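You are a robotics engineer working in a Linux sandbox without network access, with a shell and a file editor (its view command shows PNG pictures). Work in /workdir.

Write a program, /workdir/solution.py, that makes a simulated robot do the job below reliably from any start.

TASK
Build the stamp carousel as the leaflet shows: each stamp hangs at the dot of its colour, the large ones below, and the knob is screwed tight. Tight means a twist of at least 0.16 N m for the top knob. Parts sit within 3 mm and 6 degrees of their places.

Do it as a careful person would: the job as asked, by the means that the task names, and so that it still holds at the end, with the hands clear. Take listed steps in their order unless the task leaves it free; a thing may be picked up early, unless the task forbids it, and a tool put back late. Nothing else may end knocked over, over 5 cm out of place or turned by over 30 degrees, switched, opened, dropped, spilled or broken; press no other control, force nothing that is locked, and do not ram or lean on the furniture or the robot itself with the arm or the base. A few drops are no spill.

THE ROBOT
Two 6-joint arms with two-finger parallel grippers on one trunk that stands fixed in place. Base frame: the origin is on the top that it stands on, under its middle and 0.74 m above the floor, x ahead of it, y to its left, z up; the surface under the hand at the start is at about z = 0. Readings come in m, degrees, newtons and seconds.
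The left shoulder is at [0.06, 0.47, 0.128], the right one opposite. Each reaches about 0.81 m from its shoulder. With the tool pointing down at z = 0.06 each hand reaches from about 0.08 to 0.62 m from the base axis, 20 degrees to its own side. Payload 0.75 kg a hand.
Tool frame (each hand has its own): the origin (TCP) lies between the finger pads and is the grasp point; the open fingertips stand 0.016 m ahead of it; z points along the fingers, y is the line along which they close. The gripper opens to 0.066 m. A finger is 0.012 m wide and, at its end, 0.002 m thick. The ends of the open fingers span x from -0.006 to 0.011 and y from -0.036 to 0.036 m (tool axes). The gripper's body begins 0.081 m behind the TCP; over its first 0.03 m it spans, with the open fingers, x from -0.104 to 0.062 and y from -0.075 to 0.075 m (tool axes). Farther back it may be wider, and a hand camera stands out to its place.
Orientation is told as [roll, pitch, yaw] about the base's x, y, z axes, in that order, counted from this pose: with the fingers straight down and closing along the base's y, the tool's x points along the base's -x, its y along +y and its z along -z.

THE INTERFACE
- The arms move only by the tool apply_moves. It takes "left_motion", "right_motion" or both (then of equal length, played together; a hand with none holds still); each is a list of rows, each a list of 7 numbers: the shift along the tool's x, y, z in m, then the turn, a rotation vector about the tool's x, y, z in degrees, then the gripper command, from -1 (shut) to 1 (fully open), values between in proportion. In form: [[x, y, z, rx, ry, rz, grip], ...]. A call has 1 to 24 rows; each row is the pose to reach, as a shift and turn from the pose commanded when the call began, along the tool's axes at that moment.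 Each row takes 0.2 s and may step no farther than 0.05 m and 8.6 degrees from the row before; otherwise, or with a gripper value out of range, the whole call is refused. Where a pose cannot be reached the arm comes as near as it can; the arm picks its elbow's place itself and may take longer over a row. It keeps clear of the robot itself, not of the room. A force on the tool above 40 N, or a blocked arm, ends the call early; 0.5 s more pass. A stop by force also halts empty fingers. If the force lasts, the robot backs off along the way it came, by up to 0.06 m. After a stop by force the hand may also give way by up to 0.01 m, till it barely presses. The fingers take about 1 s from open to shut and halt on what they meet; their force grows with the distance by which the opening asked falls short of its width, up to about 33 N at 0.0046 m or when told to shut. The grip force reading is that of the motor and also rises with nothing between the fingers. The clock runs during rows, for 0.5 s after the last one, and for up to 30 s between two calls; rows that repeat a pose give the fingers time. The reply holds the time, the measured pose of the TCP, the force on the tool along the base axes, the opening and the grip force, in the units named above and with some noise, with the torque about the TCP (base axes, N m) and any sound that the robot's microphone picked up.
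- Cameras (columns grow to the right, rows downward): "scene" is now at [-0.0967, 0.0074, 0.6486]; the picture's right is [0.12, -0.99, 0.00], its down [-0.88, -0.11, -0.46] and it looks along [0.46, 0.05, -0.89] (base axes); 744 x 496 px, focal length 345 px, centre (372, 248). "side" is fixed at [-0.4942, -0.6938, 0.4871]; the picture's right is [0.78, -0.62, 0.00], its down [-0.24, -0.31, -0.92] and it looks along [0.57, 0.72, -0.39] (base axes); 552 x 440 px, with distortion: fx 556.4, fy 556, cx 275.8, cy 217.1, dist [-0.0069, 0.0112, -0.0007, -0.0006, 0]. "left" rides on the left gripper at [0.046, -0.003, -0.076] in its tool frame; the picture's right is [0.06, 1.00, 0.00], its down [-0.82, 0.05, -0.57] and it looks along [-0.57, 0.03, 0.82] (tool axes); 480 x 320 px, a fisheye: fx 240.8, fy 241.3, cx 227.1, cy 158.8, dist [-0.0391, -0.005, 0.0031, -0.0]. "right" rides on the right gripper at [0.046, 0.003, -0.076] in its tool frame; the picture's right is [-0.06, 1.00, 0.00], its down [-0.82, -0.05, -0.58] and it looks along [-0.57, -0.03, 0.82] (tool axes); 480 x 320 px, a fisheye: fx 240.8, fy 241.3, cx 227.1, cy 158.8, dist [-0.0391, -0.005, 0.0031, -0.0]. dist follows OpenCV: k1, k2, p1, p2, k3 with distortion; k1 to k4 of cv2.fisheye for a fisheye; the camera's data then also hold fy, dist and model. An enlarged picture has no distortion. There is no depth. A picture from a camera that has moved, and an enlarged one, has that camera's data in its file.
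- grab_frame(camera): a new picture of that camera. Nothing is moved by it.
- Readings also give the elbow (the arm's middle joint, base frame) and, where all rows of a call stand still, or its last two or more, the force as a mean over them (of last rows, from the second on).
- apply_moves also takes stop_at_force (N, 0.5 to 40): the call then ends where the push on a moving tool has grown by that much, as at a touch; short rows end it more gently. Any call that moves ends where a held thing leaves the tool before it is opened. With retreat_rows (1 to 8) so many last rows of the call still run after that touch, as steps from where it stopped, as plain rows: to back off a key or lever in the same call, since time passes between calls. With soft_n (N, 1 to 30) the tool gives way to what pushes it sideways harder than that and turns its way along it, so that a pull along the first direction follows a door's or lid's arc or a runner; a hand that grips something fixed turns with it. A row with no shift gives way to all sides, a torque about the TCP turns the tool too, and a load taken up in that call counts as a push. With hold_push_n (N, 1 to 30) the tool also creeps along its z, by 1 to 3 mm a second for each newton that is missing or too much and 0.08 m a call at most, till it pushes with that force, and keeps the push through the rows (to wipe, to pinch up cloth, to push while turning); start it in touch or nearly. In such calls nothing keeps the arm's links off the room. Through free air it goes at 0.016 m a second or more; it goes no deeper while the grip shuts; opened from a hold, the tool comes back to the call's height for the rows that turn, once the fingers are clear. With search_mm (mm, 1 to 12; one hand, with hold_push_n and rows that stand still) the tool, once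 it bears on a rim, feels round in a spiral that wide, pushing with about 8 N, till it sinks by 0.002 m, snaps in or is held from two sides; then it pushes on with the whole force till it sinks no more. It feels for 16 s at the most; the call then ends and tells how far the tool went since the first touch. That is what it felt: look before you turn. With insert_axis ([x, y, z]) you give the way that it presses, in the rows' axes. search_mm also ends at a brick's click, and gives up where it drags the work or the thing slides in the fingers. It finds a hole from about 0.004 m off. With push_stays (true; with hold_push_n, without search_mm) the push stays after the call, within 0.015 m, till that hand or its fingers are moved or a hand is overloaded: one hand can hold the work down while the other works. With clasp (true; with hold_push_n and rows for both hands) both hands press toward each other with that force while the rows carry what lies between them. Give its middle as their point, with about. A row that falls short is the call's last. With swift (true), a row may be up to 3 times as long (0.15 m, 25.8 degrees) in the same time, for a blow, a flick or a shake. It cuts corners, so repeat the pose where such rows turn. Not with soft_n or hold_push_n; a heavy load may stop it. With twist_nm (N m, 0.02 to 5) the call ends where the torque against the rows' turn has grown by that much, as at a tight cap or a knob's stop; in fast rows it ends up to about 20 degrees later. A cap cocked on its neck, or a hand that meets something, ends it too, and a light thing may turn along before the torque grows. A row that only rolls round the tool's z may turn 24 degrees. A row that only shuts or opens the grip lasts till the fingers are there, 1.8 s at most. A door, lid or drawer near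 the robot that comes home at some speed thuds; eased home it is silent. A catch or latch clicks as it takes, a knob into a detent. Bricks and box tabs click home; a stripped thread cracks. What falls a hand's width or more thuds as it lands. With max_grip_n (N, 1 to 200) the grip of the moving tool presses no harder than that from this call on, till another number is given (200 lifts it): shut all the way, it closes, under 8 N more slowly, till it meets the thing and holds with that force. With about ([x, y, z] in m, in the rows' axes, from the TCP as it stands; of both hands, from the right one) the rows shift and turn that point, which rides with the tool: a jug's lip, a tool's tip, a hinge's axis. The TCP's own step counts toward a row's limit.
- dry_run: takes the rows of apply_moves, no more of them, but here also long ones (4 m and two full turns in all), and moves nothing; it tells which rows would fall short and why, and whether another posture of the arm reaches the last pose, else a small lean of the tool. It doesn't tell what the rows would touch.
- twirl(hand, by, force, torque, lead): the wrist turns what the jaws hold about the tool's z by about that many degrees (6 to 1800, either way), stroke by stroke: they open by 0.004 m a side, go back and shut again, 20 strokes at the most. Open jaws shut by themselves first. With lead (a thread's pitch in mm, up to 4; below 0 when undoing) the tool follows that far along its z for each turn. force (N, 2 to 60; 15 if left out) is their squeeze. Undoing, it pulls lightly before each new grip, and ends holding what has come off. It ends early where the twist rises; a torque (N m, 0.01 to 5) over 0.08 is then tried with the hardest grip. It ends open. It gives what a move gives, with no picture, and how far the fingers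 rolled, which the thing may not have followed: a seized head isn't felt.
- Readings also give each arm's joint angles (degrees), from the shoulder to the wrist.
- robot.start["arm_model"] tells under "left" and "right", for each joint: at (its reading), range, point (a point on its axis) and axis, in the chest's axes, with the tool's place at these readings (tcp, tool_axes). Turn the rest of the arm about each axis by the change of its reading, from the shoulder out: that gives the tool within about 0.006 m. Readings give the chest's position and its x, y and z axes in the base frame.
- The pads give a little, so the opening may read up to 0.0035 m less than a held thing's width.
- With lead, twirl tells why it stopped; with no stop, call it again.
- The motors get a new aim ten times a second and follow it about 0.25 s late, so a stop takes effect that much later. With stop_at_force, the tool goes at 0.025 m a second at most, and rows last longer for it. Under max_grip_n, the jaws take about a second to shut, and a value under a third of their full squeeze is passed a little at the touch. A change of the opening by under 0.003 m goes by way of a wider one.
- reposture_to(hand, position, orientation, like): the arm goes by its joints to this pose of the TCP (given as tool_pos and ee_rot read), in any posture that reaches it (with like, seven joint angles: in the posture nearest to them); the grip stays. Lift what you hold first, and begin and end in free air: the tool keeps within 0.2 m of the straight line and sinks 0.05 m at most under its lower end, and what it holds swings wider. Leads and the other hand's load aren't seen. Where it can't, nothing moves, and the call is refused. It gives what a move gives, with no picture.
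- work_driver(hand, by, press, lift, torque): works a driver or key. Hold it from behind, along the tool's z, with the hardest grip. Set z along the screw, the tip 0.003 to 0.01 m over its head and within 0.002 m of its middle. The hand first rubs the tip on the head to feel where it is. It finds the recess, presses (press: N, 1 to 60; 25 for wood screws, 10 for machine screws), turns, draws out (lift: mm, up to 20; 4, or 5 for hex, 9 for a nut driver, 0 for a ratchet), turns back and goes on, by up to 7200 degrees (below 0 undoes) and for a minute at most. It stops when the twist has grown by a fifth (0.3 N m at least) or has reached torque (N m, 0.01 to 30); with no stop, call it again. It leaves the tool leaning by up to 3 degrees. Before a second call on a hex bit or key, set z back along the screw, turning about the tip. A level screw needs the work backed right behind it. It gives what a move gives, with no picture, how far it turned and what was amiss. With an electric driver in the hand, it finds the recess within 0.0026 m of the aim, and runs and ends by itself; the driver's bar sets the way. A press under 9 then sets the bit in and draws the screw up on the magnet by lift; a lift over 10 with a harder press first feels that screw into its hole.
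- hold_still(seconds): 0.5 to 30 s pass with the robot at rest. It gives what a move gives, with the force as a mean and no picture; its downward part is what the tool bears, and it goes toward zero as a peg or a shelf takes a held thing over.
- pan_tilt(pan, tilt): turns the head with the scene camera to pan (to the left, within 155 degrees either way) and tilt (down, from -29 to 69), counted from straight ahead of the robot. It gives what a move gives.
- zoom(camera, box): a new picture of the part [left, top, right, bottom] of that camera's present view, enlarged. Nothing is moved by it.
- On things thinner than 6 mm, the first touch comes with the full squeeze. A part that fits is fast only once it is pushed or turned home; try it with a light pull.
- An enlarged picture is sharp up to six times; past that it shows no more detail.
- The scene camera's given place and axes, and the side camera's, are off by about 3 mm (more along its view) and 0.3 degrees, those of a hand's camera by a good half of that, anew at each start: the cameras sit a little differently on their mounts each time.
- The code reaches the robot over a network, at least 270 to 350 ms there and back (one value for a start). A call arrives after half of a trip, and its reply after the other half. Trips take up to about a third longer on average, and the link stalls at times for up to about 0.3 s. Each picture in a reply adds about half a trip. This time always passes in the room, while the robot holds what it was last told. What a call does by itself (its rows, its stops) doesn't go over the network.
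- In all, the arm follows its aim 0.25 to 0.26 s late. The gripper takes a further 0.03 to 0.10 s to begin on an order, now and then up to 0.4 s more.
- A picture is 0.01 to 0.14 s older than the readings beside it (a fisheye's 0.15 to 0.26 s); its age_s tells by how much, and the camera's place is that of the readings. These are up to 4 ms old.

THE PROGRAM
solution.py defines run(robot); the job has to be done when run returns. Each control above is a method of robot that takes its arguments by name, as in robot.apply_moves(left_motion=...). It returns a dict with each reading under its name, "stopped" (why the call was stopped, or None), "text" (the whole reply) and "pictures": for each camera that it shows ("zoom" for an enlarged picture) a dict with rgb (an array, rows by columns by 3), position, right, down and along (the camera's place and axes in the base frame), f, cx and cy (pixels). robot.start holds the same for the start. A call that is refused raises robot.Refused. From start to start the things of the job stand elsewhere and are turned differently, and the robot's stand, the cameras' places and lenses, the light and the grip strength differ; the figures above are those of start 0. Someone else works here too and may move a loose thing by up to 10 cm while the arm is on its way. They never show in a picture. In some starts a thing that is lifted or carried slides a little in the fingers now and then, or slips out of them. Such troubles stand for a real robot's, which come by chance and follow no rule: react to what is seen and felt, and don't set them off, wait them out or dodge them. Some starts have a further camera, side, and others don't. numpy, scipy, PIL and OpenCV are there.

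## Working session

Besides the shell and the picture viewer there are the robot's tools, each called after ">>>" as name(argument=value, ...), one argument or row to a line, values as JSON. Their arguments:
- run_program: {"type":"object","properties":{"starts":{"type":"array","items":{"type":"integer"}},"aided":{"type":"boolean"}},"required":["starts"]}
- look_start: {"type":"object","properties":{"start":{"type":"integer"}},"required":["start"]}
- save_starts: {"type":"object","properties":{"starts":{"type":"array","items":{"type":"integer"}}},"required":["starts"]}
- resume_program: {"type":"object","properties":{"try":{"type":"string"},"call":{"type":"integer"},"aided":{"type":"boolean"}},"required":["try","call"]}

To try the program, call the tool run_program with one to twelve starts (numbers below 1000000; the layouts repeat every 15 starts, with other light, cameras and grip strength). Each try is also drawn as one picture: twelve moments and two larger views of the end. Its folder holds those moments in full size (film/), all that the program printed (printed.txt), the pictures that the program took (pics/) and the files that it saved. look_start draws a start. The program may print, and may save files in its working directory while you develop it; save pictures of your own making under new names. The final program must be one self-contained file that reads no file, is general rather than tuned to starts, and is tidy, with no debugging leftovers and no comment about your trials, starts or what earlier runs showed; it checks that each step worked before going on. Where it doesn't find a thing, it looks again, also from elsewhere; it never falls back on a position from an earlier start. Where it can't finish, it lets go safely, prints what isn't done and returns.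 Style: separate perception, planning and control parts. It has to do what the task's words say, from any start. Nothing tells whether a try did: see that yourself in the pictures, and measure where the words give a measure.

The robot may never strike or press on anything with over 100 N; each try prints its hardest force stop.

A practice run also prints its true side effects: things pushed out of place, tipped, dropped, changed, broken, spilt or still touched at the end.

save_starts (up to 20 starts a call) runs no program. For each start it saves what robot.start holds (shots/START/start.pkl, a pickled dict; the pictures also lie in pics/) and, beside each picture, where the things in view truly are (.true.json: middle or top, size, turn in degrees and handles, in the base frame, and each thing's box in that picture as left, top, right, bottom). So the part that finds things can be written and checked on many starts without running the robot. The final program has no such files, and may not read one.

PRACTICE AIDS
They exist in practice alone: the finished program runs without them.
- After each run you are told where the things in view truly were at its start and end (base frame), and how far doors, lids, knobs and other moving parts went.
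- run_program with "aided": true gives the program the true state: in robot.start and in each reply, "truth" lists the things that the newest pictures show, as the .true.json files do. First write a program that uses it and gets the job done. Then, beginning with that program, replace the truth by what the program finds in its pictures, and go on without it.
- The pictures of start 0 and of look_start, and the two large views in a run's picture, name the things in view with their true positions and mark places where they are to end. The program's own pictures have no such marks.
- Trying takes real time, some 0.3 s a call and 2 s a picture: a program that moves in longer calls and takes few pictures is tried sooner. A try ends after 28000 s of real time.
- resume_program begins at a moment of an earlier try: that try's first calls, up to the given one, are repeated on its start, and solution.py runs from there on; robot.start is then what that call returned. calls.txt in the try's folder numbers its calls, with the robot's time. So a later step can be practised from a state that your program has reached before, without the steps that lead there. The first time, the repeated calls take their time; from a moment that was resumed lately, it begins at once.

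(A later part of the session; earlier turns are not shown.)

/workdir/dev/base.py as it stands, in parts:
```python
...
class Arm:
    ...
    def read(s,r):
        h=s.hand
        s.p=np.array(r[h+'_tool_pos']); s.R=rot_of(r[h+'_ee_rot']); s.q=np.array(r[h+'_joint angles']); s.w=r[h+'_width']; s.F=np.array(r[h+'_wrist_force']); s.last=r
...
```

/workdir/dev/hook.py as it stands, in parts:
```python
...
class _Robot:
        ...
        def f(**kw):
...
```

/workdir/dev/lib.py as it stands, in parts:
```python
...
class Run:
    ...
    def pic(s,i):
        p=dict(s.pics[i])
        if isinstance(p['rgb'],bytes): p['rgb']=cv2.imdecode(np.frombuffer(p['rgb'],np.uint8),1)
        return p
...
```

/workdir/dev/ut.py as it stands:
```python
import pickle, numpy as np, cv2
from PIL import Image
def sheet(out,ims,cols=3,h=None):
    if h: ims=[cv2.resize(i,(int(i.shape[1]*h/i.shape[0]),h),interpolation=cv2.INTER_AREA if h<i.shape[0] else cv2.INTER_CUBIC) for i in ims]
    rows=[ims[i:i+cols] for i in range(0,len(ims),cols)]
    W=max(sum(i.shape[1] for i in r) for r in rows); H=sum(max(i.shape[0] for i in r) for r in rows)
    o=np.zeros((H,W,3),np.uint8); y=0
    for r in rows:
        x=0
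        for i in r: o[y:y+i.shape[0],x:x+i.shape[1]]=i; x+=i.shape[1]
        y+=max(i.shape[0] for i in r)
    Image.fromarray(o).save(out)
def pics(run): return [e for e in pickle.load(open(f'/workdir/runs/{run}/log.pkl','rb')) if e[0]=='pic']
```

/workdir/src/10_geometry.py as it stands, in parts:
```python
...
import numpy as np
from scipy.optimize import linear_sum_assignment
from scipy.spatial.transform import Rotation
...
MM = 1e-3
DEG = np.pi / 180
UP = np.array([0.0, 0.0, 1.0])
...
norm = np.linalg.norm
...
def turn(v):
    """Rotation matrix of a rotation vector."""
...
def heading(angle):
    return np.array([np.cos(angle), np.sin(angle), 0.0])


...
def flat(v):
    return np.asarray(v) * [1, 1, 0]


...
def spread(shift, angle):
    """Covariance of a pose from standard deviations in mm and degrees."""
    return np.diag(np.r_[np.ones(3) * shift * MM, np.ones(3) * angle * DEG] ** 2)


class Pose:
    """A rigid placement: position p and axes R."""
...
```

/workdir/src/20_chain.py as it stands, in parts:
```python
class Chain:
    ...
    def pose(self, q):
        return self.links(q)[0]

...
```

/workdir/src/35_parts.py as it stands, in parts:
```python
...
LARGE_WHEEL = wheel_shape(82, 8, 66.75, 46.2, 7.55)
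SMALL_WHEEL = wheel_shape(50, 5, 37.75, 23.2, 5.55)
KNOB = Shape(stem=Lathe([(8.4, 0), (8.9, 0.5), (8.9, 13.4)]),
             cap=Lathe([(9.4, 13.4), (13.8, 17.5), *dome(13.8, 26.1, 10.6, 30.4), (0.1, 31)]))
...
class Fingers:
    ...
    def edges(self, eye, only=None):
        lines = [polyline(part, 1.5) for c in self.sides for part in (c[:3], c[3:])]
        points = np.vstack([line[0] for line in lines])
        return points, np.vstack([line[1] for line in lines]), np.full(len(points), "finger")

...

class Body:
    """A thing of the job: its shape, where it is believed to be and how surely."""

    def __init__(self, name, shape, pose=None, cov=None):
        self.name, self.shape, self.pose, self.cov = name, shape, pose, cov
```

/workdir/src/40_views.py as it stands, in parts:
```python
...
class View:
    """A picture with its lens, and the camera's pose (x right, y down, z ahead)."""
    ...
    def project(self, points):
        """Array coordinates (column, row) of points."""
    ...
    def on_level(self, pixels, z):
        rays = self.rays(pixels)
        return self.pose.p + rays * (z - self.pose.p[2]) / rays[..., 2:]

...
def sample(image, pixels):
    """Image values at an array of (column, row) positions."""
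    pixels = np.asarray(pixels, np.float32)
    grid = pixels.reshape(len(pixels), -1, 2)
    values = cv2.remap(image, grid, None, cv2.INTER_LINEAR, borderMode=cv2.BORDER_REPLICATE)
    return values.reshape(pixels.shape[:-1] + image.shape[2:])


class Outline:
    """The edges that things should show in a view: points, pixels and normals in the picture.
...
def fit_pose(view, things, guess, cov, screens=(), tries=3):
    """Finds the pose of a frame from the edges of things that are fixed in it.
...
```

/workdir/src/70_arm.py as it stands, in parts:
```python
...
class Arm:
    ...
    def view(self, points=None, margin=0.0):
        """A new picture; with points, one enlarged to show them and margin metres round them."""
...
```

>>> run_program(
  starts=[0,2,3,4,5,7,8,9,10,12,13,14],
  aided=true,
)

```text
start 0: the program ran to its end; ended at 4 s after 7 calls; force stops 0; side effects: none; picture: runs/008_start0/film.png
truly, at the start (base frame, m): carousel foot middle [0.144, -0.024, 0.09], turned -67.0 degrees; short sleeve middle [0.198, 0.158, 0.032], turned -89.0 degrees; large wheel middle [0.141, 0.283, 0.018], turned -64.0 degrees; large stamp middle [0.138, -0.228, 0.035], turned -88.0 degrees; large stamp middle [0.01, -0.291, 0.035], turned -88.0 degrees; large stamp middle [0.077, -0.347, 0.035], turned -88.0 degrees; large stamp middle [0.201, -0.168, 0.035], turned -88.0 degrees; large stamp middle [0.071, -0.172, 0.035], turned -88.0 degrees; large stamp middle [0.205, -0.285, 0.035], turned -88.0 degrees; large stamp middle [0.008, -0.232, 0.035], turned -88.0 degrees; large stamp middle [0.14, -0.287, 0.035], turned -88.0 degrees; long sleeve middle [0.137, 0.155, 0.037], turned -89.0 degrees; small wheel middle [0.024,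 0.187, 0.018], turned -64.0 degrees; small stamp middle [0.012, -0.349, 0.035], turned -88.0 degrees; small stamp middle [0.073, -0.23, 0.035], turned -88.0 degrees; small stamp middle [0.006, -0.174, 0.035], turned -88.0 degrees
truly, at the end (base frame, m): carousel foot middle [0.144, -0.024, 0.09], turned -67.0 degrees; short sleeve middle [0.198, 0.158, 0.032], turned -89.0 degrees; large wheel middle [0.141, 0.283, 0.018], turned -64.0 degrees; large stamp middle [0.138, -0.228, 0.035], turned -88.0 degrees; large stamp middle [0.01, -0.291, 0.035], turned -88.0 degrees; large stamp middle [0.077, -0.347, 0.035], turned -88.0 degrees; large stamp middle [0.201, -0.168, 0.035], turned -88.0 degrees; large stamp middle [0.071, -0.172, 0.035], turned -88.0 degrees; large stamp middle [0.205, -0.285, 0.035], turned -88.0 degrees; large stamp middle [0.008, -0.232, 0.035], turned -88.0 degrees; large stamp middle [0.14, -0.287, 0.035], turned -88.0 degrees; long sleeve middle [0.137, 0.155, 0.037], turned -89.0 degrees; small wheel middle [0.024, 0.187, 0.018], turned -64.0 degrees; small stamp middle [0.012, -0.349, 0.035], turned -88.0 degrees; small stamp middle [0.073, -0.23, 0.035], turned -88.0 degrees; small stamp middle [0.006, -0.174, 0.035], turned -88.0 degrees

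start 2: the program ran to its end; ended at 5 s after 7 calls; force stops 0; side effects: none; picture: runs/008_start2/film.png
truly, at the start (base frame, m): carousel foot middle [0.16, -0.04, 0.09], turned -93.0 degrees; short sleeve middle [0.188, 0.142, 0.032], turned -94.0 degrees; large wheel middle [0.141, 0.272, 0.018], turned -69.0 degrees; large stamp middle [0.143, -0.217, 0.035], turned -88.0 degrees; large stamp middle [0.015, -0.279, 0.035], turned -88.0 degrees; large stamp middle [0.081, -0.335, 0.035], turned -88.0 degrees; large stamp middle [0.206, -0.156, 0.035], turned -88.0 degrees; large stamp middle [0.076, -0.16, 0.035], turned -88.0 degrees; large stamp middle [0.21, -0.273, 0.035], turned -88.0 degrees; large stamp middle [0.013, -0.22, 0.035], turned -88.0 degrees; large stamp middle [0.145, -0.275, 0.035], turned -88.0 degrees; long sleeve middle [0.126, 0.145, 0.037], turned -94.0 degrees; small wheel middle [0.017, 0.187, 0.018], turned -69.0 degrees; small stamp middle [0.016, -0.337, 0.035], turned -88.0 degrees; small stamp middle [0.078, -0.219, 0.035], turned -88.0 degrees; small stamp middle [0.011, -0.162, 0.035], turned -88.0 degrees
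truly, at the end (base frame, m): carousel foot middle [0.16, -0.04, 0.09], turned -93.0 degrees; short sleeve middle [0.188, 0.142, 0.032], turned -94.0 degrees; large wheel middle [0.141, 0.272, 0.018], turned -69.0 degrees; large stamp middle [0.143, -0.217, 0.035], turned -88.0 degrees; large stamp middle [0.015, -0.279, 0.035], turned -88.0 degrees; large stamp middle [0.081, -0.335, 0.035], turned -88.0 degrees; large stamp middle [0.206, -0.156, 0.035], turned -88.0 degrees; large stamp middle [0.076, -0.16, 0.035], turned -88.0 degrees; large stamp middle [0.21, -0.273, 0.035], turned -88.0 degrees; large stamp middle [0.013, -0.22, 0.035], turned -88.0 degrees; large stamp middle [0.145, -0.275, 0.035], turned -88.0 degrees; long sleeve middle [0.126, 0.145, 0.037], turned -94.0 degrees; small wheel middle [0.017, 0.187, 0.018], turned -69.0 degrees; small stamp middle [0.016, -0.337, 0.035], turned -88.0 degrees; small stamp middle [0.078, -0.219, 0.035], turned -88.0 degrees; small stamp middle [0.011, -0.162, 0.035], turned -88.0 degrees

start 3: the program ran to its end; ended at 5 s after 7 calls; force stops 0; side effects: none; picture: runs/008_start3/film.png
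truly, at the start (base frame, m): carousel foot middle [0.131, 0.017, 0.09], turned -82.0 degrees; short sleeve middle [0.211, 0.17, 0.032], turned -81.0 degrees; large wheel middle [0.137, 0.286, 0.018], turned -56.0 degrees; large stamp middle [0.137, -0.195, 0.035], turned -84.0 degrees; large stamp middle [0.014, -0.266, 0.035], turned -84.0 degrees; large stamp middle [0.084, -0.317, 0.035], turned -84.0 degrees; large stamp middle [0.196, -0.13, 0.035], turned -84.0 degrees; large stamp middle [0.067, -0.143, 0.035], turned -84.0 degrees; large stamp middle [0.208, -0.246, 0.035], turned -84.0 degrees; large stamp middle [0.008, -0.207, 0.035], turned -84.0 degrees; large stamp middle [0.143, -0.253, 0.035], turned -84.0 degrees; long sleeve middle [0.15, 0.159, 0.037], turned -81.0 degrees; small wheel middle [0.035, 0.176, 0.018], turned -56.0 degrees; small stamp middle [0.019, -0.324, 0.035], turned -84.0 degrees; small stamp middle [0.073, -0.201, 0.035], turned -84.0 degrees; small stamp middle [0.002, -0.149, 0.035], turned -84.0 degrees
truly, at the end (base frame, m): carousel foot middle [0.131, 0.017, 0.09], turned -82.0 degrees; short sleeve middle [0.211, 0.17, 0.032], turned -81.0 degrees; large wheel middle [0.137, 0.286, 0.018], turned -56.0 degrees; large stamp middle [0.137, -0.195, 0.035], turned -84.0 degrees; large stamp middle [0.014, -0.266, 0.035], turned -84.0 degrees; large stamp middle [0.084, -0.317, 0.035], turned -84.0 degrees; large stamp middle [0.196, -0.13, 0.035], turned -84.0 degrees; large stamp middle [0.067, -0.143, 0.035], turned -84.0 degrees; large stamp middle [0.208, -0.246, 0.035], turned -84.0 degrees; large stamp middle [0.008, -0.207, 0.035], turned -84.0 degrees; large stamp middle [0.143, -0.253, 0.035], turned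 -84.0 degrees; long sleeve middle [0.15, 0.159, 0.037], turned -81.0 degrees; small wheel middle [0.035, 0.176, 0.018], turned -56.0 degrees; small stamp middle [0.019, -0.324, 0.035], turned -84.0 degrees; small stamp middle [0.073, -0.201, 0.035], turned -84.0 degrees; small stamp middle [0.002, -0.149, 0.035], turned -84.0 degrees

start 4: the program ran to its end; ended at 4 s after 7 calls; force stops 0; side effects: none; picture: runs/008_start4/film.png
truly, at the start (base frame, m): carousel foot middle [0.149, 0.024, 0.09], turned -95.0 degrees; short sleeve middle [0.211, 0.172, 0.032], turned -88.0 degrees; large wheel middle [0.151, 0.296, 0.018], turned -63.0 degrees; large stamp middle [0.13, -0.216, 0.035], turned -93.0 degrees; large stamp middle [-0.003, -0.268, 0.035], turned -93.0 degrees; large stamp middle [0.059, -0.33, 0.035], turned -93.0 degrees; large stamp middle [0.198, -0.161, 0.035], turned -93.0 degrees; large stamp middle [0.068, -0.155, 0.035], turned -93.0 degrees; large stamp middle [0.192, -0.278, 0.035], turned -93.0 degrees; large stamp middle [0.0, -0.21, 0.035], turned -93.0 degrees; large stamp middle [0.127, -0.275, 0.035], turned -93.0 degrees; long sleeve middle [0.149, 0.168, 0.037], turned -88.0 degrees; small wheel middle [0.036, 0.198, 0.018], turned -63.0 degrees; small stamp middle [-0.006, -0.326, 0.035], turned -93.0 degrees; small stamp middle [0.065, -0.213, 0.035], turned -93.0 degrees; small stamp middle [0.003, -0.151, 0.035], turned -93.0 degrees
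truly, at the end (base frame, m): carousel foot middle [0.149, 0.024, 0.09], turned -95.0 degrees; short sleeve middle [0.211, 0.172, 0.032], turned -88.0 degrees; large wheel middle [0.151, 0.296, 0.018], turned -63.0 degrees; large stamp middle [0.13, -0.216, 0.035], turned -93.0 degrees; large stamp middle [-0.003, -0.268, 0.035], turned -93.0 degrees; large stamp middle [0.059, -0.33, 0.035], turned -93.0 degrees; large stamp middle [0.198, -0.161, 0.035], turned -93.0 degrees; large stamp middle [0.068, -0.155, 0.035], turned -93.0 degrees; large stamp middle [0.192, -0.278, 0.035], turned -93.0 degrees; large stamp middle [0.0, -0.21, 0.035], turned -93.0 degrees; large stamp middle [0.127, -0.275, 0.035], turned -93.0 degrees; long sleeve middle [0.149, 0.168, 0.037], turned -88.0 degrees; small wheel middle [0.036, 0.198, 0.018], turned -63.0 degrees; small stamp middle [-0.006, -0.326, 0.035], turned -93.0 degrees; small stamp middle [0.065, -0.213, 0.035], turned -93.0 degrees; small stamp middle [0.003, -0.151, 0.035], turned -93.0 degrees

start 5: the program ran to its end; ended at 5 s after 7 calls; force stops 0; side effects: none; picture: runs/008_start5/film.png
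truly, at the start (base frame, m): carousel foot middle [0.138, 0.009, 0.09], turned -109.0 degrees; short sleeve middle [0.202, 0.169, 0.032], turned -88.0 degrees; large wheel middle [0.141, 0.292, 0.018], turned -63.0 degrees; large stamp middle [0.154, -0.211, 0.035], turned -91.0 degrees; large stamp middle [0.023, -0.269, 0.035], turned -91.0 degrees; large stamp middle [0.088, -0.328, 0.035], turned -91.0 degrees; large stamp middle [0.22, -0.154, 0.035], turned -91.0 degrees; large stamp middle [0.09, -0.152, 0.035], turned -91.0 degrees; large stamp middle [0.218, -0.271, 0.035], turned -91.0 degrees; large stamp middle [0.024, -0.21, 0.035], turned -91.0 degrees; large stamp middle [0.153, -0.27, 0.035], turned -91.0 degrees; long sleeve middle [0.14, 0.164, 0.037], turned -88.0 degrees; small wheel middle [0.027, 0.193, 0.018], turned -63.0 degrees; small stamp middle [0.023, -0.327, 0.035], turned -91.0 degrees; small stamp middle [0.089, -0.211, 0.035], turned -91.0 degrees; small stamp middle [0.025, -0.152, 0.035], turned -91.0 degrees
truly, at the end (base frame, m): carousel foot middle [0.138, 0.009, 0.09], turned -109.0 degrees; short sleeve middle [0.202, 0.169, 0.032], turned -88.0 degrees; large wheel middle [0.141, 0.292, 0.018], turned -63.0 degrees; large stamp middle [0.154, -0.211, 0.035], turned -91.0 degrees; large stamp middle [0.023, -0.269, 0.035], turned -91.0 degrees; large stamp middle [0.088, -0.328, 0.035], turned -91.0 degrees; large stamp middle [0.22, -0.154, 0.035], turned -91.0 degrees; large stamp middle [0.09, -0.152, 0.035], turned -91.0 degrees; large stamp middle [0.218, -0.271, 0.035], turned -91.0 degrees; large stamp middle [0.024, -0.21, 0.035], turned -91.0 degrees; large stamp middle [0.153, -0.27, 0.035], turned -91.0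 degrees; long sleeve middle [0.14, 0.164, 0.037], turned -88.0 degrees; small wheel middle [0.027, 0.193, 0.018], turned -63.0 degrees; small stamp middle [0.023, -0.327, 0.035], turned -91.0 degrees; small stamp middle [0.089, -0.211, 0.035], turned -91.0 degrees; small stamp middle [0.025, -0.152, 0.035], turned -91.0 degrees

start 7: the program ran to its end; ended at 4 s after 7 calls; force stops 0; side effects: none; picture: runs/008_start7/film.png
truly, at the start (base frame, m): carousel foot middle [0.162, -0.022, 0.09], turned -85.0 degrees; short sleeve middle [0.196, 0.152, 0.032], turned -89.0 degrees; large wheel middle [0.137, 0.277, 0.018], turned -64.0 degrees; large stamp middle [0.147, -0.206, 0.035], turned -89.0 degrees; large stamp middle [0.018, -0.266, 0.035], turned -89.0 degrees; large stamp middle [0.084, -0.324, 0.035], turned -89.0 degrees; large stamp middle [0.211, -0.146, 0.035], turned -89.0 degrees; large stamp middle [0.081, -0.148, 0.035], turned -89.0 degrees; large stamp middle [0.213, -0.263, 0.035], turned -89.0 degrees; large stamp middle [0.017, -0.208, 0.035], turned -89.0 degrees; large stamp middle [0.148, -0.264, 0.035], turned -89.0 degrees; long sleeve middle [0.134, 0.149, 0.037], turned -89.0 degrees; small wheel middle [0.022, 0.18, 0.018], turned -64.0 degrees; small stamp middle [0.019, -0.325, 0.035], turned -89.0 degrees; small stamp middle [0.082, -0.207, 0.035], turned -89.0 degrees; small stamp middle [0.016, -0.149, 0.035], turned -89.0 degrees
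truly, at the end (base frame, m): carousel foot middle [0.162, -0.022, 0.09], turned -85.0 degrees; short sleeve middle [0.196, 0.152, 0.032], turned -89.0 degrees; large wheel middle [0.137, 0.277, 0.018], turned -64.0 degrees; large stamp middle [0.147, -0.206, 0.035], turned -89.0 degrees; large stamp middle [0.018, -0.266, 0.035], turned -89.0 degrees; large stamp middle [0.084, -0.324, 0.035], turned -89.0 degrees; large stamp middle [0.211, -0.146, 0.035], turned -89.0 degrees; large stamp middle [0.081, -0.148, 0.035], turned -89.0 degrees; large stamp middle [0.213, -0.263, 0.035], turned -89.0 degrees; large stamp middle [0.017, -0.208, 0.035], turned -89.0 degrees; large stamp middle [0.148, -0.264, 0.035], turned -89.0 degrees; long sleeve middle [0.134, 0.149, 0.037], turned -89.0 degrees; small wheel middle [0.022, 0.18, 0.018], turned -64.0 degrees; small stamp middle [0.019, -0.325, 0.035], turned -89.0 degrees; small stamp middle [0.082, -0.207, 0.035], turned -89.0 degrees; small stamp middle [0.016, -0.149, 0.035], turned -89.0 degrees

start 8: the program ran to its end; ended at 5 s after 7 calls; force stops 0; side effects: none; picture: runs/008_start8/film.png
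truly, at the start (base frame, m): carousel foot middle [0.173, 0.015, 0.09], turned -81.0 degrees; short sleeve middle [0.213, 0.153, 0.032], turned -85.0 degrees; large wheel middle [0.146, 0.274, 0.018], turned -60.0 degrees; large stamp middle [0.128, -0.205, 0.035], turned -84.0 degrees; large stamp middle [0.004, -0.275, 0.035], turned -84.0 degrees; large stamp middle [0.074, -0.327, 0.035], turned -84.0 degrees; large stamp middle [0.187, -0.14, 0.035], turned -84.0 degrees; large stamp middle [0.058, -0.153, 0.035], turned -84.0 degrees; large stamp middle [0.198, -0.257, 0.035], turned -84.0 degrees; large stamp middle [-0.002, -0.217, 0.035], turned -84.0 degrees; large stamp middle [0.133, -0.263, 0.035], turned -84.0 degrees; long sleeve middle [0.152, 0.146, 0.037], turned -85.0 degrees; small wheel middle [0.037, 0.17, 0.018], turned -60.0 degrees; small stamp middle [0.01, -0.334, 0.035], turned -84.0 degrees; small stamp middle [0.063, -0.211, 0.035], turned -84.0 degrees; small stamp middle [-0.007, -0.159, 0.035], turned -84.0 degrees
truly, at the end (base frame, m): carousel foot middle [0.173, 0.015, 0.09], turned -81.0 degrees; short sleeve middle [0.213, 0.153, 0.032], turned -85.0 degrees; large wheel middle [0.146, 0.274, 0.018], turned -60.0 degrees; large stamp middle [0.128, -0.205, 0.035], turned -84.0 degrees; large stamp middle [0.004, -0.275, 0.035], turned -84.0 degrees; large stamp middle [0.074, -0.327, 0.035], turned -84.0 degrees; large stamp middle [0.187, -0.14, 0.035], turned -84.0 degrees; large stamp middle [0.058, -0.153, 0.035], turned -84.0 degrees; large stamp middle [0.198, -0.257, 0.035], turned -84.0 degrees; large stamp middle [-0.002, -0.217, 0.035], turned -84.0 degrees; large stamp middle [0.133, -0.263, 0.035], turned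 -84.0 degrees; long sleeve middle [0.152, 0.146, 0.037], turned -85.0 degrees; small wheel middle [0.037, 0.17, 0.018], turned -60.0 degrees; small stamp middle [0.01, -0.334, 0.035], turned -84.0 degrees; small stamp middle [0.063, -0.211, 0.035], turned -84.0 degrees; small stamp middle [-0.007, -0.159, 0.035], turned -84.0 degrees

start 9: the program ran to its end; ended at 4 s after 7 calls; force stops 0; side effects: none; picture: runs/008_start9/film.png
truly, at the start (base frame, m): carousel foot middle [0.16, -0.045, 0.09], turned -102.0 degrees; short sleeve middle [0.218, 0.176, 0.032], turned -80.0 degrees; large wheel middle [0.14, 0.291, 0.018], turned -55.0 degrees; large stamp middle [0.142, -0.231, 0.035], turned -90.0 degrees; large stamp middle [0.012, -0.289, 0.035], turned -90.0 degrees; large stamp middle [0.077, -0.347, 0.035], turned -90.0 degrees; large stamp middle [0.207, -0.172, 0.035], turned -90.0 degrees; large stamp middle [0.077, -0.172, 0.035], turned -90.0 degrees; large stamp middle [0.207, -0.289, 0.035], turned -90.0 degrees; large stamp middle [0.012, -0.23, 0.035], turned -90.0 degrees; large stamp middle [0.142, -0.289, 0.035], turned -90.0 degrees; long sleeve middle [0.157, 0.163, 0.037], turned -80.0 degrees; small wheel middle [0.041, 0.177, 0.018], turned -55.0 degrees; small stamp middle [0.012, -0.348, 0.035], turned -90.0 degrees; small stamp middle [0.077, -0.231, 0.035], turned -90.0 degrees; small stamp middle [0.012, -0.172, 0.035], turned -90.0 degrees
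truly, at the end (base frame, m): carousel foot middle [0.16, -0.045, 0.09], turned -102.0 degrees; short sleeve middle [0.218, 0.176, 0.032], turned -80.0 degrees; large wheel middle [0.14, 0.291, 0.018], turned -55.0 degrees; large stamp middle [0.142, -0.231, 0.035], turned -90.0 degrees; large stamp middle [0.012, -0.289, 0.035], turned -90.0 degrees; large stamp middle [0.077, -0.347, 0.035], turned -90.0 degrees; large stamp middle [0.207, -0.172, 0.035], turned -90.0 degrees; large stamp middle [0.077, -0.172, 0.035], turned -90.0 degrees; large stamp middle [0.207, -0.289, 0.035], turned -90.0 degrees; large stamp middle [0.012, -0.23, 0.035], turned -90.0 degrees; large stamp middle [0.142, -0.289, 0.035], turned -90.0 degrees; long sleeve middle [0.157, 0.163, 0.037], turned -80.0 degrees; small wheel middle [0.041, 0.177, 0.018], turned -55.0 degrees; small stamp middle [0.012, -0.348, 0.035], turned -90.0 degrees; small stamp middle [0.077, -0.231, 0.035], turned -90.0 degrees; small stamp middle [0.012, -0.172, 0.035], turned -90.0 degrees

start 10: the program ran to its end; ended at 4 s after 7 calls; force stops 0; side effects: none; picture: runs/008_start10/film.png
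truly, at the start (base frame, m): carousel foot middle [0.155, -0.007, 0.09], turned -70.0 degrees; short sleeve middle [0.201, 0.135, 0.032], turned -88.0 degrees; large wheel middle [0.142, 0.26, 0.018], turned -63.0 degrees; large stamp middle [0.153, -0.22, 0.035], turned -88.0 degrees; large stamp middle [0.025, -0.284, 0.035], turned -88.0 degrees; large stamp middle [0.092, -0.34, 0.035], turned -88.0 degrees; large stamp middle [0.215, -0.159, 0.035], turned -88.0 degrees; large stamp middle [0.086, -0.165, 0.035], turned -88.0 degrees; large stamp middle [0.22, -0.276, 0.035], turned -88.0 degrees; large stamp middle [0.023, -0.225, 0.035], turned -88.0 degrees; large stamp middle [0.155, -0.279, 0.035], turned -88.0 degrees; long sleeve middle [0.139, 0.132, 0.037], turned -88.0 degrees; small wheel middle [0.026, 0.163, 0.018], turned -63.0 degrees; small stamp middle [0.027, -0.342, 0.035], turned -88.0 degrees; small stamp middle [0.088, -0.223, 0.035], turned -88.0 degrees; small stamp middle [0.021, -0.167, 0.035], turned -88.0 degrees
truly, at the end (base frame, m): carousel foot middle [0.155, -0.007, 0.09], turned -70.0 degrees; short sleeve middle [0.201, 0.135, 0.032], turned -88.0 degrees; large wheel middle [0.142, 0.26, 0.018], turned -63.0 degrees; large stamp middle [0.153, -0.22, 0.035], turned -88.0 degrees; large stamp middle [0.025, -0.284, 0.035], turned -88.0 degrees; large stamp middle [0.092, -0.34, 0.035], turned -88.0 degrees; large stamp middle [0.215, -0.159, 0.035], turned -88.0 degrees; large stamp middle [0.086, -0.165, 0.035], turned -88.0 degrees; large stamp middle [0.22, -0.276, 0.035], turned -88.0 degrees; large stamp middle [0.023, -0.225, 0.035], turned -88.0 degrees; large stamp middle [0.155, -0.279, 0.035], turned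 -88.0 degrees; long sleeve middle [0.139, 0.132, 0.037], turned -88.0 degrees; small wheel middle [0.026, 0.163, 0.018], turned -63.0 degrees; small stamp middle [0.027, -0.342, 0.035], turned -88.0 degrees; small stamp middle [0.088, -0.223, 0.035], turned -88.0 degrees; small stamp middle [0.021, -0.167, 0.035], turned -88.0 degrees

start 12: the program ran to its end; ended at 4 s after 7 calls; force stops 0; side effects: none; picture: runs/008_start12/film.png
truly, at the start (base frame, m): carousel foot middle [0.147, -0.023, 0.09], turned -107.0 degrees; short sleeve middle [0.191, 0.164, 0.032], turned -95.0 degrees; large wheel middle [0.145, 0.294, 0.018], turned -70.0 degrees; large stamp middle [0.137, -0.217, 0.035], turned -85.0 degrees; large stamp middle [0.013, -0.287, 0.035], turned -85.0 degrees; large stamp middle [0.083, -0.339, 0.035], turned -85.0 degrees; large stamp middle [0.196, -0.152, 0.035], turned -85.0 degrees; large stamp middle [0.067, -0.165, 0.035], turned -85.0 degrees; large stamp middle [0.207, -0.269, 0.035], turned -85.0 degrees; large stamp middle [0.007, -0.229, 0.035], turned -85.0 degrees; large stamp middle [0.142, -0.275, 0.035], turned -85.0 degrees; long sleeve middle [0.129, 0.167, 0.037], turned -95.0 degrees; small wheel middle [0.02, 0.21, 0.018], turned -70.0 degrees; small stamp middle [0.018, -0.346, 0.035], turned -85.0 degrees; small stamp middle [0.072, -0.223, 0.035], turned -85.0 degrees; small stamp middle [0.002, -0.171, 0.035], turned -85.0 degrees
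truly, at the end (base frame, m): carousel foot middle [0.147, -0.023, 0.09], turned -107.0 degrees; short sleeve middle [0.191, 0.164, 0.032], turned -95.0 degrees; large wheel middle [0.145, 0.294, 0.018], turned -70.0 degrees; large stamp middle [0.137, -0.217, 0.035], turned -85.0 degrees; large stamp middle [0.013, -0.287, 0.035], turned -85.0 degrees; large stamp middle [0.083, -0.339, 0.035], turned -85.0 degrees; large stamp middle [0.196, -0.152, 0.035], turned -85.0 degrees; large stamp middle [0.067, -0.165, 0.035], turned -85.0 degrees; large stamp middle [0.207, -0.269, 0.035], turned -85.0 degrees; large stamp middle [0.007, -0.229, 0.035], turned -85.0 degrees; large stamp middle [0.142, -0.275, 0.035], turned -85.0 degrees; long sleeve middle [0.129, 0.167, 0.037], turned -95.0 degrees; small wheel middle [0.02, 0.21, 0.018], turned -70.0 degrees; small stamp middle [0.018, -0.346, 0.035], turned -85.0 degrees; small stamp middle [0.072, -0.223, 0.035], turned -85.0 degrees; small stamp middle [0.002, -0.171, 0.035], turned -85.0 degrees

start 13: the program ran to its end; ended at 5 s after 7 calls; force stops 0; side effects: none; picture: runs/008_start13/film.png
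truly, at the start (base frame, m): carousel foot middle [0.143, 0.009, 0.09], turned -61.0 degrees; short sleeve middle [0.195, 0.165, 0.032], turned -92.0 degrees; large wheel middle [0.143, 0.293, 0.018], turned -67.0 degrees; large stamp middle [0.145, -0.223, 0.035], turned -88.0 degrees; large stamp middle [0.017, -0.286, 0.035], turned -88.0 degrees; large stamp middle [0.083, -0.342, 0.035], turned -88.0 degrees; large stamp middle [0.208, -0.163, 0.035], turned -88.0 degrees; large stamp middle [0.078, -0.167, 0.035], turned -88.0 degrees; large stamp middle [0.211, -0.28, 0.035], turned -88.0 degrees; large stamp middle [0.015, -0.227, 0.035], turned -88.0 degrees; large stamp middle [0.146, -0.282, 0.035], turned -88.0 degrees; long sleeve middle [0.133, 0.165, 0.037], turned -92.0 degrees; small wheel middle [0.023, 0.202, 0.018], turned -67.0 degrees; small stamp middle [0.018, -0.344, 0.035], turned -88.0 degrees; small stamp middle [0.08, -0.225, 0.035], turned -88.0 degrees; small stamp middle [0.013, -0.169, 0.035], turned -88.0 degrees
truly, at the end (base frame, m): carousel foot middle [0.143, 0.009, 0.09], turned -61.0 degrees; short sleeve middle [0.195, 0.165, 0.032], turned -92.0 degrees; large wheel middle [0.143, 0.293, 0.018], turned -67.0 degrees; large stamp middle [0.145, -0.223, 0.035], turned -88.0 degrees; large stamp middle [0.017, -0.286, 0.035], turned -88.0 degrees; large stamp middle [0.083, -0.342, 0.035], turned -88.0 degrees; large stamp middle [0.208, -0.163, 0.035], turned -88.0 degrees; large stamp middle [0.078, -0.167, 0.035], turned -88.0 degrees; large stamp middle [0.211, -0.28, 0.035], turned -88.0 degrees; large stamp middle [0.015, -0.227, 0.035], turned -88.0 degrees; large stamp middle [0.146, -0.282, 0.035], turned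 -88.0 degrees; long sleeve middle [0.133, 0.165, 0.037], turned -92.0 degrees; small wheel middle [0.023, 0.202, 0.018], turned -67.0 degrees; small stamp middle [0.018, -0.344, 0.035], turned -88.0 degrees; small stamp middle [0.08, -0.225, 0.035], turned -88.0 degrees; small stamp middle [0.013, -0.169, 0.035], turned -88.0 degrees

start 14: the program ran to its end; ended at 5 s after 7 calls; force stops 0; side effects: none; picture: runs/008_start14/film.png
truly, at the start (base frame, m): carousel foot middle [0.165, 0.016, 0.09], turned -88.0 degrees; short sleeve middle [0.186, 0.156, 0.032], turned -97.0 degrees; large wheel middle [0.145, 0.287, 0.018], turned -72.0 degrees; large stamp middle [0.143, -0.223, 0.035], turned -88.0 degrees; large stamp middle [0.014, -0.286, 0.035], turned -88.0 degrees; large stamp middle [0.081, -0.342, 0.035], turned -88.0 degrees; large stamp middle [0.206, -0.163, 0.035], turned -88.0 degrees; large stamp middle [0.076, -0.167, 0.035], turned -88.0 degrees; large stamp middle [0.209, -0.28, 0.035], turned -88.0 degrees; large stamp middle [0.013, -0.227, 0.035], turned -88.0 degrees; large stamp middle [0.144, -0.282, 0.035], turned -88.0 degrees; long sleeve middle [0.124, 0.161, 0.037], turned -97.0 degrees; small wheel middle [0.017, 0.208, 0.018], turned -72.0 degrees; small stamp middle [0.016, -0.344, 0.035], turned -88.0 degrees; small stamp middle [0.078, -0.225, 0.035], turned -88.0 degrees; small stamp middle [0.011, -0.169, 0.035], turned -88.0 degrees
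truly, at the end (base frame, m): carousel foot middle [0.165, 0.016, 0.09], turned -88.0 degrees; short sleeve middle [0.186, 0.156, 0.032], turned -97.0 degrees; large wheel middle [0.145, 0.287, 0.018], turned -72.0 degrees; large stamp middle [0.143, -0.223, 0.035], turned -88.0 degrees; large stamp middle [0.014, -0.286, 0.035], turned -88.0 degrees; large stamp middle [0.081, -0.342, 0.035], turned -88.0 degrees; large stamp middle [0.206, -0.163, 0.035], turned -88.0 degrees; large stamp middle [0.076, -0.167, 0.035], turned -88.0 degrees; large stamp middle [0.209, -0.28, 0.035], turned -88.0 degrees; large stamp middle [0.013, -0.227, 0.035], turned -88.0 degrees; large stamp middle [0.144, -0.282, 0.035], turned -88.0 degrees; long sleeve middle [0.124, 0.161, 0.037], turned -97.0 degrees; small wheel middle [0.017, 0.208, 0.018], turned -72.0 degrees; small stamp middle [0.016, -0.344, 0.035], turned -88.0 degrees; small stamp middle [0.078, -0.225, 0.035], turned -88.0 degrees; small stamp middle [0.011, -0.169, 0.035], turned -88.0 degrees
```

```bash
cd /workdir && cat > dev/an9.py <<'EOF'
from lib import *
r=Run('008_start2')
sheet('/workdir/pics/a.png',[r.pic(i)['rgb'] for i in (3,5,6,7)],2)
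EOF
python3 dev/an9.py
```

```text
(no output)
```

View /workdir/pics/a.png

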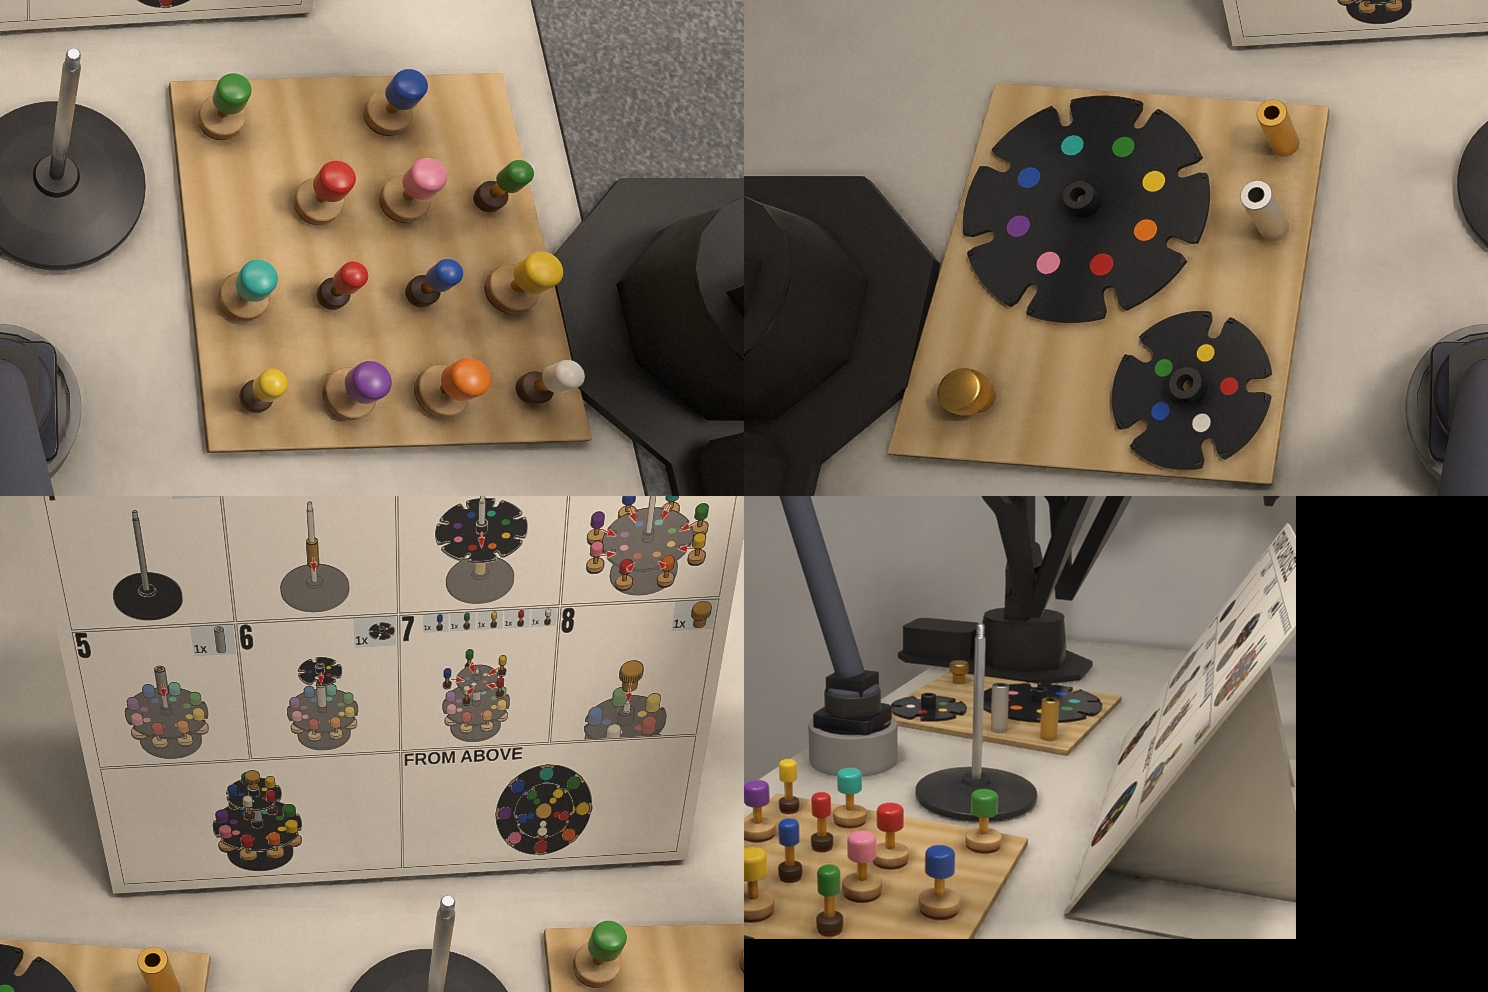

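```bash
cd /workdir && python3 - <<'EOF'
s=open('src/35_parts.py').read()
s=s[:s.index('class Body:')]
open('src/35_parts.py','w').write(s)
s=open('src/10_geometry.py').read()
s=s.replace("from scipy.optimize","from scipy.linalg import block_diag\nfrom scipy.optimize")
open('src/10_geometry.py','w').write(s)
EOF
cat > src/50_survey.py <<'EOF'
# =============================================================================
# Perception: finding parts on the table
# =============================================================================


def likely_places(view, shape, stance, middle, reach, count):
    """The poses, shifted from stance to within reach of middle, that lie best on the edges."""
    pitch, cell = 2 * MM, 40
    cells = int(np.ceil(2 * reach / (pitch * cell)))
    ticks = (np.arange(cells * cell) - (cells * cell - 1) / 2) * pitch
    grid = flat(middle) + np.dstack([*np.meshgrid(ticks, ticks), np.zeros((len(ticks),) * 2)])
    blur = max(1.0, 0.6 * pitch * view.focal[0] / norm(middle - view.pose.p))
    field = cv2.GaussianBlur(view.ridges, (0, 0), blur) * blur * 2.5
    field[[0, -1]] = field[:, [0, -1]] = 0
    score = np.zeros(grid.shape[:2], np.float32)
    for row, column in itertools.product(range(0, len(ticks), cell), repeat=2):
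        window = np.s_[row:row + cell, column:column + cell]
        centre = grid[window].mean((0, 1))
        outline = Outline(view, [(shape, stance + centre)])
        if len(outline) < 30:
            continue
        chosen = np.linspace(0, len(outline) - 1, 60).astype(int)
        pixels = view.project(outline.points[chosen, None] + (grid[window] - centre).reshape(-1, 3))
        nx, ny = outline.normals[chosen].T
        match = np.einsum("nmk,kn->nm", sample(field, pixels), [nx * nx - ny * ny, 2 * nx * ny])
        score[window] = np.clip(match, 0, 0.8).mean(0).reshape(cell, cell)
    peaks = score >= cv2.dilate(score, np.ones((9, 9)))
    return [(score[peaks][k], stance + grid[peaks][k]) for k in np.argsort(-score[peaks])[:count]]


EOF
cat > dev/an9.py <<'EOF'
from lib import *
import time
for st in (2,13,3):
  r=Run('008_start%d'%st); print('start',st)
  for pic,mid in ((3,(.11,-.24,0)),(5,(.11,.24,0))):
    v=View(r.pic(pic))
    for n,c in (('LARGE_STAMP',10),('SMALL_STAMP',8),('SHORT_SLEEVE',3),('LONG_SLEEVE',3),('KNOB',4),('SMALL_WHEEL',2),('LARGE_WHEEL',2),('FOOT',2)):
        t=time.time(); L=likely_places(v,globals()[n],Pose([0,0,.008 if n!='FOOT' else 0]),np.array(mid),.16,c if (pic==3)==('STAMP' in n) else 2); t=time.time()-t
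        F=[fit_pose(v,[(globals()[n],Pose())],p,spread([1.5,1.5,2],[1,1,.01]),tries=1) for s,p in L]
        print(pic,n,'%.2fs'%t,' '.join('%.2f/%.2f'%(s,f.share) for (s,p),f in zip(L,F)))
EOF
python3 dev/an9.py
```

```text
start 2
3 LARGE_STAMP 0.46s 0.57/0.86 0.55/0.76 0.55/0.84 0.54/0.85 0.52/0.82 0.52/0.84 0.52/0.85 0.50/0.86 0.24/0.36 0.21/0.27
3 SMALL_STAMP 0.21s 0.66/0.94 0.62/0.94 0.59/0.89 0.56/0.93 0.54/0.88 0.32/0.49 0.31/0.34 0.30/0.39
3 SHORT_SLEEVE 0.19s 0.41/0.48 0.40/0.47
3 LONG_SLEEVE 0.20s 0.36/0.38 0.35/0.38
3 KNOB 0.21s 0.39/0.43 0.39/0.47
3 SMALL_WHEEL 0.19s 0.18/0.21 0.16/0.19
3 LARGE_WHEEL 0.20s 0.15/0.17 0.15/0.14
3 FOOT 0.20s 0.16/0.25 0.16/0.21
5 LARGE_STAMP 0.28s 0.26/0.27 0.26/0.28
5 SMALL_STAMP 0.24s 0.37/0.57 0.34/0.36
5 SHORT_SLEEVE 0.22s 0.58/0.96 0.52/0.83 0.33/0.48
5 LONG_SLEEVE 0.19s 0.55/0.87 0.51/0.70 0.31/0.37
5 KNOB 0.18s 0.64/0.98 0.31/0.36 0.30/0.42 0.29/0.38
5 SMALL_WHEEL 0.21s 0.26/0.40 0.18/0.23
5 LARGE_WHEEL 0.24s 0.22/0.34 0.15/0.12
5 FOOT 0.27s 0.16/0.24 0.16/0.24
start 13
3 LARGE_STAMP 0.33s 0.53/0.79 0.52/0.80 0.50/0.85 0.49/0.84 0.48/0.79 0.48/0.82 0.46/0.86 0.46/0.78 0.22/0.28 0.21/0.25
3 SMALL_STAMP 0.20s 0.61/0.96 0.58/0.94 0.58/0.95 0.54/0.92 0.48/0.85 0.32/0.46 0.30/0.35 0.29/0.36
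3 SHORT_SLEEVE 0.31s 0.41/0.45 0.39/0.50
3 LONG_SLEEVE 0.30s 0.37/0.41 0.35/0.38
3 KNOB 0.45s 0.37/0.44 0.36/0.42
3 SMALL_WHEEL 0.20s 0.17/0.19 0.17/0.17
3 LARGE_WHEEL 0.25s 0.15/0.14 0.15/0.15
3 FOOT 0.24s 0.17/0.19 0.16/0.24
5 LARGE_STAMP 0.33s 0.28/0.30 0.26/0.25
5 SMALL_STAMP 0.29s 0.41/0.59 0.34/0.42
5 SHORT_SLEEVE 0.40s 0.61/1.00 0.52/0.82 0.30/0.43
5 LONG_SLEEVE 0.42s 0.53/0.90 0.49/0.66 0.30/0.40
5 KNOB 0.39s 0.67/0.98 0.32/0.39 0.30/0.35 0.28/0.42
5 SMALL_WHEEL 0.44s 0.30/0.43 0.17/0.21
5 LARGE_WHEEL 0.41s 0.20/0.29 0.15/0.19
5 FOOT 0.43s 0.18/0.17 0.17/0.15
start 3
3 LARGE_STAMP 0.44s 0.54/0.86 0.54/0.87 0.53/0.84 0.51/0.88 0.50/0.81 0.50/0.88 0.47/0.81 0.46/0.82 0.24/0.34 0.21/0.26
3 SMALL_STAMP 0.21s 0.65/0.91 0.63/0.94 0.58/0.85 0.56/0.91 0.56/0.88 0.31/0.45 0.30/0.34 0.29/0.36
3 SHORT_SLEEVE 0.18s 0.38/0.50 0.38/0.50
3 LONG_SLEEVE 0.28s 0.36/0.39 0.35/0.36
3 KNOB 0.24s 0.40/0.44 0.37/0.43
3 SMALL_WHEEL 0.28s 0.17/0.18 0.17/0.15
3 LARGE_WHEEL 0.52s 0.17/0.16 0.16/0.15
3 FOOT 0.36s 0.17/0.18 0.16/0.20
5 LARGE_STAMP 0.28s 0.27/0.27 0.25/0.31
5 SMALL_STAMP 0.19s 0.39/0.55 0.36/0.40
5 SHORT_SLEEVE 0.17s 0.62/1.00 0.49/0.81 0.31/0.42
5 LONG_SLEEVE 0.18s 0.55/0.90 0.49/0.57 0.32/0.40
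5 KNOB 0.22s 0.56/0.95 0.31/0.42 0.29/0.36 0.28/0.38
5 SMALL_WHEEL 0.22s 0.49/0.53 0.15/0.21
5 LARGE_WHEEL 0.25s 0.16/0.24 0.14/0.10
5 FOOT 0.27s 0.18/0.19 0.18/0.23
```

```bash
cd /workdir && cat > dev/an9.py <<'EOF'
from lib import *
from scipy.optimize import least_squares
def paint(v,c,rad):
    g=np.array([(a,b,0) for a in np.linspace(-1,1,9) for b in np.linspace(-1,1,9) if a*a+b*b<=1])
    return np.median(sample(v.rgb,v.project(c+g@v.pose.R.T*rad)).astype(float),0)
def white(v):
    p=v.rgb[::4,::4].reshape(-1,3).astype(float); p=p[p.max(1)<250]; m=p.min(1); return np.median(p[m>np.percentile(m,85)],0)
names=['foot','brass','lw','red','orange','yellow','green','teal','blue','purple','pink','silver','sw','white','sred','syellow']
C={}
for st in (0,2,3,4,5,7,8,9,10,12,13,14):
    r=Run('008_start%d'%st); T=r.start['truth']; w=white(View(r.pic(2))); V={-1:View(r.pic(3)),1:View(r.pic(5))}; print(st,w,white(V[1]),white(V[-1]))
    for n,t in zip(names,T):
        c=np.array(t['centre']); v=V[1 if c[1]>0 else -1]
        if 'stamp' in t['name']: C.setdefault(n,[]).append(paint(v,flat(c)+UP*.051,.004)/w)
        if 'sleeve' in t['name']: C.setdefault(n,[]).append(paint(v,flat(c)+UP*.02,.005)/w)
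        if 'wheel' in t['name']:
            sh=LARGE_WHEEL if n=='lw' else SMALL_WHEEL; k=8 if n=='lw' else 5
            f=fit_pose(v,[(sh,Pose())],Pose(flat(c)+UP*.008,turn(UP*(t['yaw']-90)*DEG)),spread([4,4,1],[.3,.3,1]))
            for j in range(k): C.setdefault(n+str(j),[]).append(paint(v,f.pose((.0462 if k==8 else .0232)*heading(2*np.pi*j/k)+UP*.004),.003)/w)
    s,p=likely_places(V[1],KNOB,Pose([0,0,.008]),np.array([.11,.24,0]),.16,1)[0]; C.setdefault('knob',[]).append(paint(V[1],p(UP*.02),.009)/w)
for n,c in C.items():
    c=np.array(c,np.float32); h=cv2.cvtColor(c[None],cv2.COLOR_RGB2HSV)[0]; h[:,0]=(h[:,0]+60)%360-60
    print(n,np.median(c,0),'h',h[:,0].min().round(),h[:,0].max().round(),'s',h[:,1].min().round(2),h[:,1].max().round(2),'v',h[:,2].min().round(2),h[:,2].max().round(2))
r=Run('008_start2'); v=View(r.pic(6)); s=View(r.pic(7))
def tri(a,b):
    f=lambda X:np.r_[v.project(X)-a,s.project(X)-b]; o=least_squares(f,[.3,0,.1]); return o.x*1e3,o.fun
print(tri((685,364),(1068-744,915-496)))
print(v.on_level([[114,397],[685,364]],0.001)*1e3)
sheet('/workdir/pics/a.png',[Run('008_start%d'%k).pic(2)['rgb'] for k in (13,14)],2,660)
EOF
python3 dev/an9.py
```

```text
0 [207. 194. 178.] [189. 177. 162.] [209. 196. 179.]
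2 [205. 191. 172.] [187. 173. 155.] [203. 188. 169.]
3 [185. 174. 163.] [172. 163. 151.] [193. 183. 170.]
4 [189. 173. 156.] [184. 169. 151.] [204. 187. 168.]
5 [204. 197. 191.] [180. 174. 167.] [201. 195. 188.]
7 [212. 198. 177.] [187. 174. 156.] [207. 194. 174.]
8 [228. 219. 205.] [211. 200. 186.] [232. 223. 210.]
9 [212. 189. 168.] [206. 184. 162.] [215. 193. 170.]
10 [198. 195. 185.] [185. 181. 169.] [206. 203. 190.]
12 [237. 209. 182.] [238. 211. 183.] [243. 217. 189.]
13 [223. 199. 173.] [214. 190. 162.] [234. 209. 180.]
14 [181. 166. 151.] [167. 153. 138.] [184. 169. 152.]
brass [0.71 0.48 0.18] h 34.0 36.0 s 0.67 0.76 v 0.65 0.78
lw0 [0.8  0.21 0.19] h 0.0 3.0 s 0.7 0.8 v 0.75 0.84
lw1 [0.99 0.55 0.18] h 26.0 29.0 s 0.79 0.83 v 0.93 1.03
lw2 [1.01 0.88 0.23] h 49.0 51.0 s 0.74 0.78 v 0.96 1.05
lw3 [0.26 0.6  0.25] h 116.0 122.0 s 0.53 0.63 v 0.58 0.66
lw4 [0.24 0.77 0.75] h 177.0 180.0 s 0.66 0.73 v 0.73 0.81
lw5 [0.22 0.38 0.8 ] h 223.0 224.0 s 0.7 0.75 v 0.76 0.85
lw6 [0.52 0.31 0.71] h 270.0 273.0 s 0.55 0.59 v 0.68 0.76
lw7 [0.98 0.61 0.76] h -26.0 -24.0 s 0.36 0.39 v 0.91 1.02
red [0.92 0.37 0.36] h -2.0 5.0 s 0.47 0.75 v 0.68 1.01
orange [1.04 0.61 0.31] h 22.0 27.0 s 0.56 0.82 v 0.86 1.16
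yellow [0.93 0.8  0.25] h 42.0 48.0 s 0.6 0.82 v 0.62 1.0
green [0.38 0.7  0.36] h 105.0 122.0 s 0.3 0.53 v 0.41 0.87
teal [0.39 0.89 0.89] h 177.0 181.0 s 0.47 0.66 v 0.75 0.98
blue [0.27 0.42 0.79] h 220.0 227.0 s 0.47 0.68 v 0.4 0.99
purple [0.63 0.42 0.84] h 269.0 287.0 s 0.39 0.56 v 0.55 0.96
pink [1.02 0.68 0.82] h -26.0 -11.0 s 0.31 0.45 v 0.69 1.14
silver [0.67 0.58 0.43] h 36.0 38.0 s 0.22 0.38 v 0.62 0.74
sw0 [0.98 1.   1.  ] h 0.0 231.0 s 0.0 0.03 v 0.96 1.04
sw1 [0.81 0.23 0.21] h 1.0 3.0 s 0.69 0.78 v 0.76 0.85
sw2 [1.01 0.88 0.24] h 49.0 50.0 s 0.73 0.81 v 0.95 1.03
sw3 [0.27 0.61 0.26] h 116.0 119.0 s 0.56 0.58 v 0.57 0.65
sw4 [0.2  0.35 0.77] h 223.0 224.0 s 0.73 0.76 v 0.74 0.8
white [0.78 0.77 0.76] h 22.0 270.0 s 0.01 0.19 v 0.56 1.03
sred [0.76 0.26 0.22] h 1.0 22.0 s 0.46 0.74 v 0.52 1.0
syellow [0.99 0.86 0.26] h 43.0 50.0 s 0.59 0.76 v 0.62 1.17
knob [0.6  0.47 0.22] h 36.0 41.0 s 0.62 0.66 v 0.52 0.65
(array([ 304.42, -229.72,    3.1 ]), array([-0.99, -2.28, -2.42,  0.98]))
[[ 275.81  187.23    1.  ]
 [ 303.8  -230.98    1.  ]]
```

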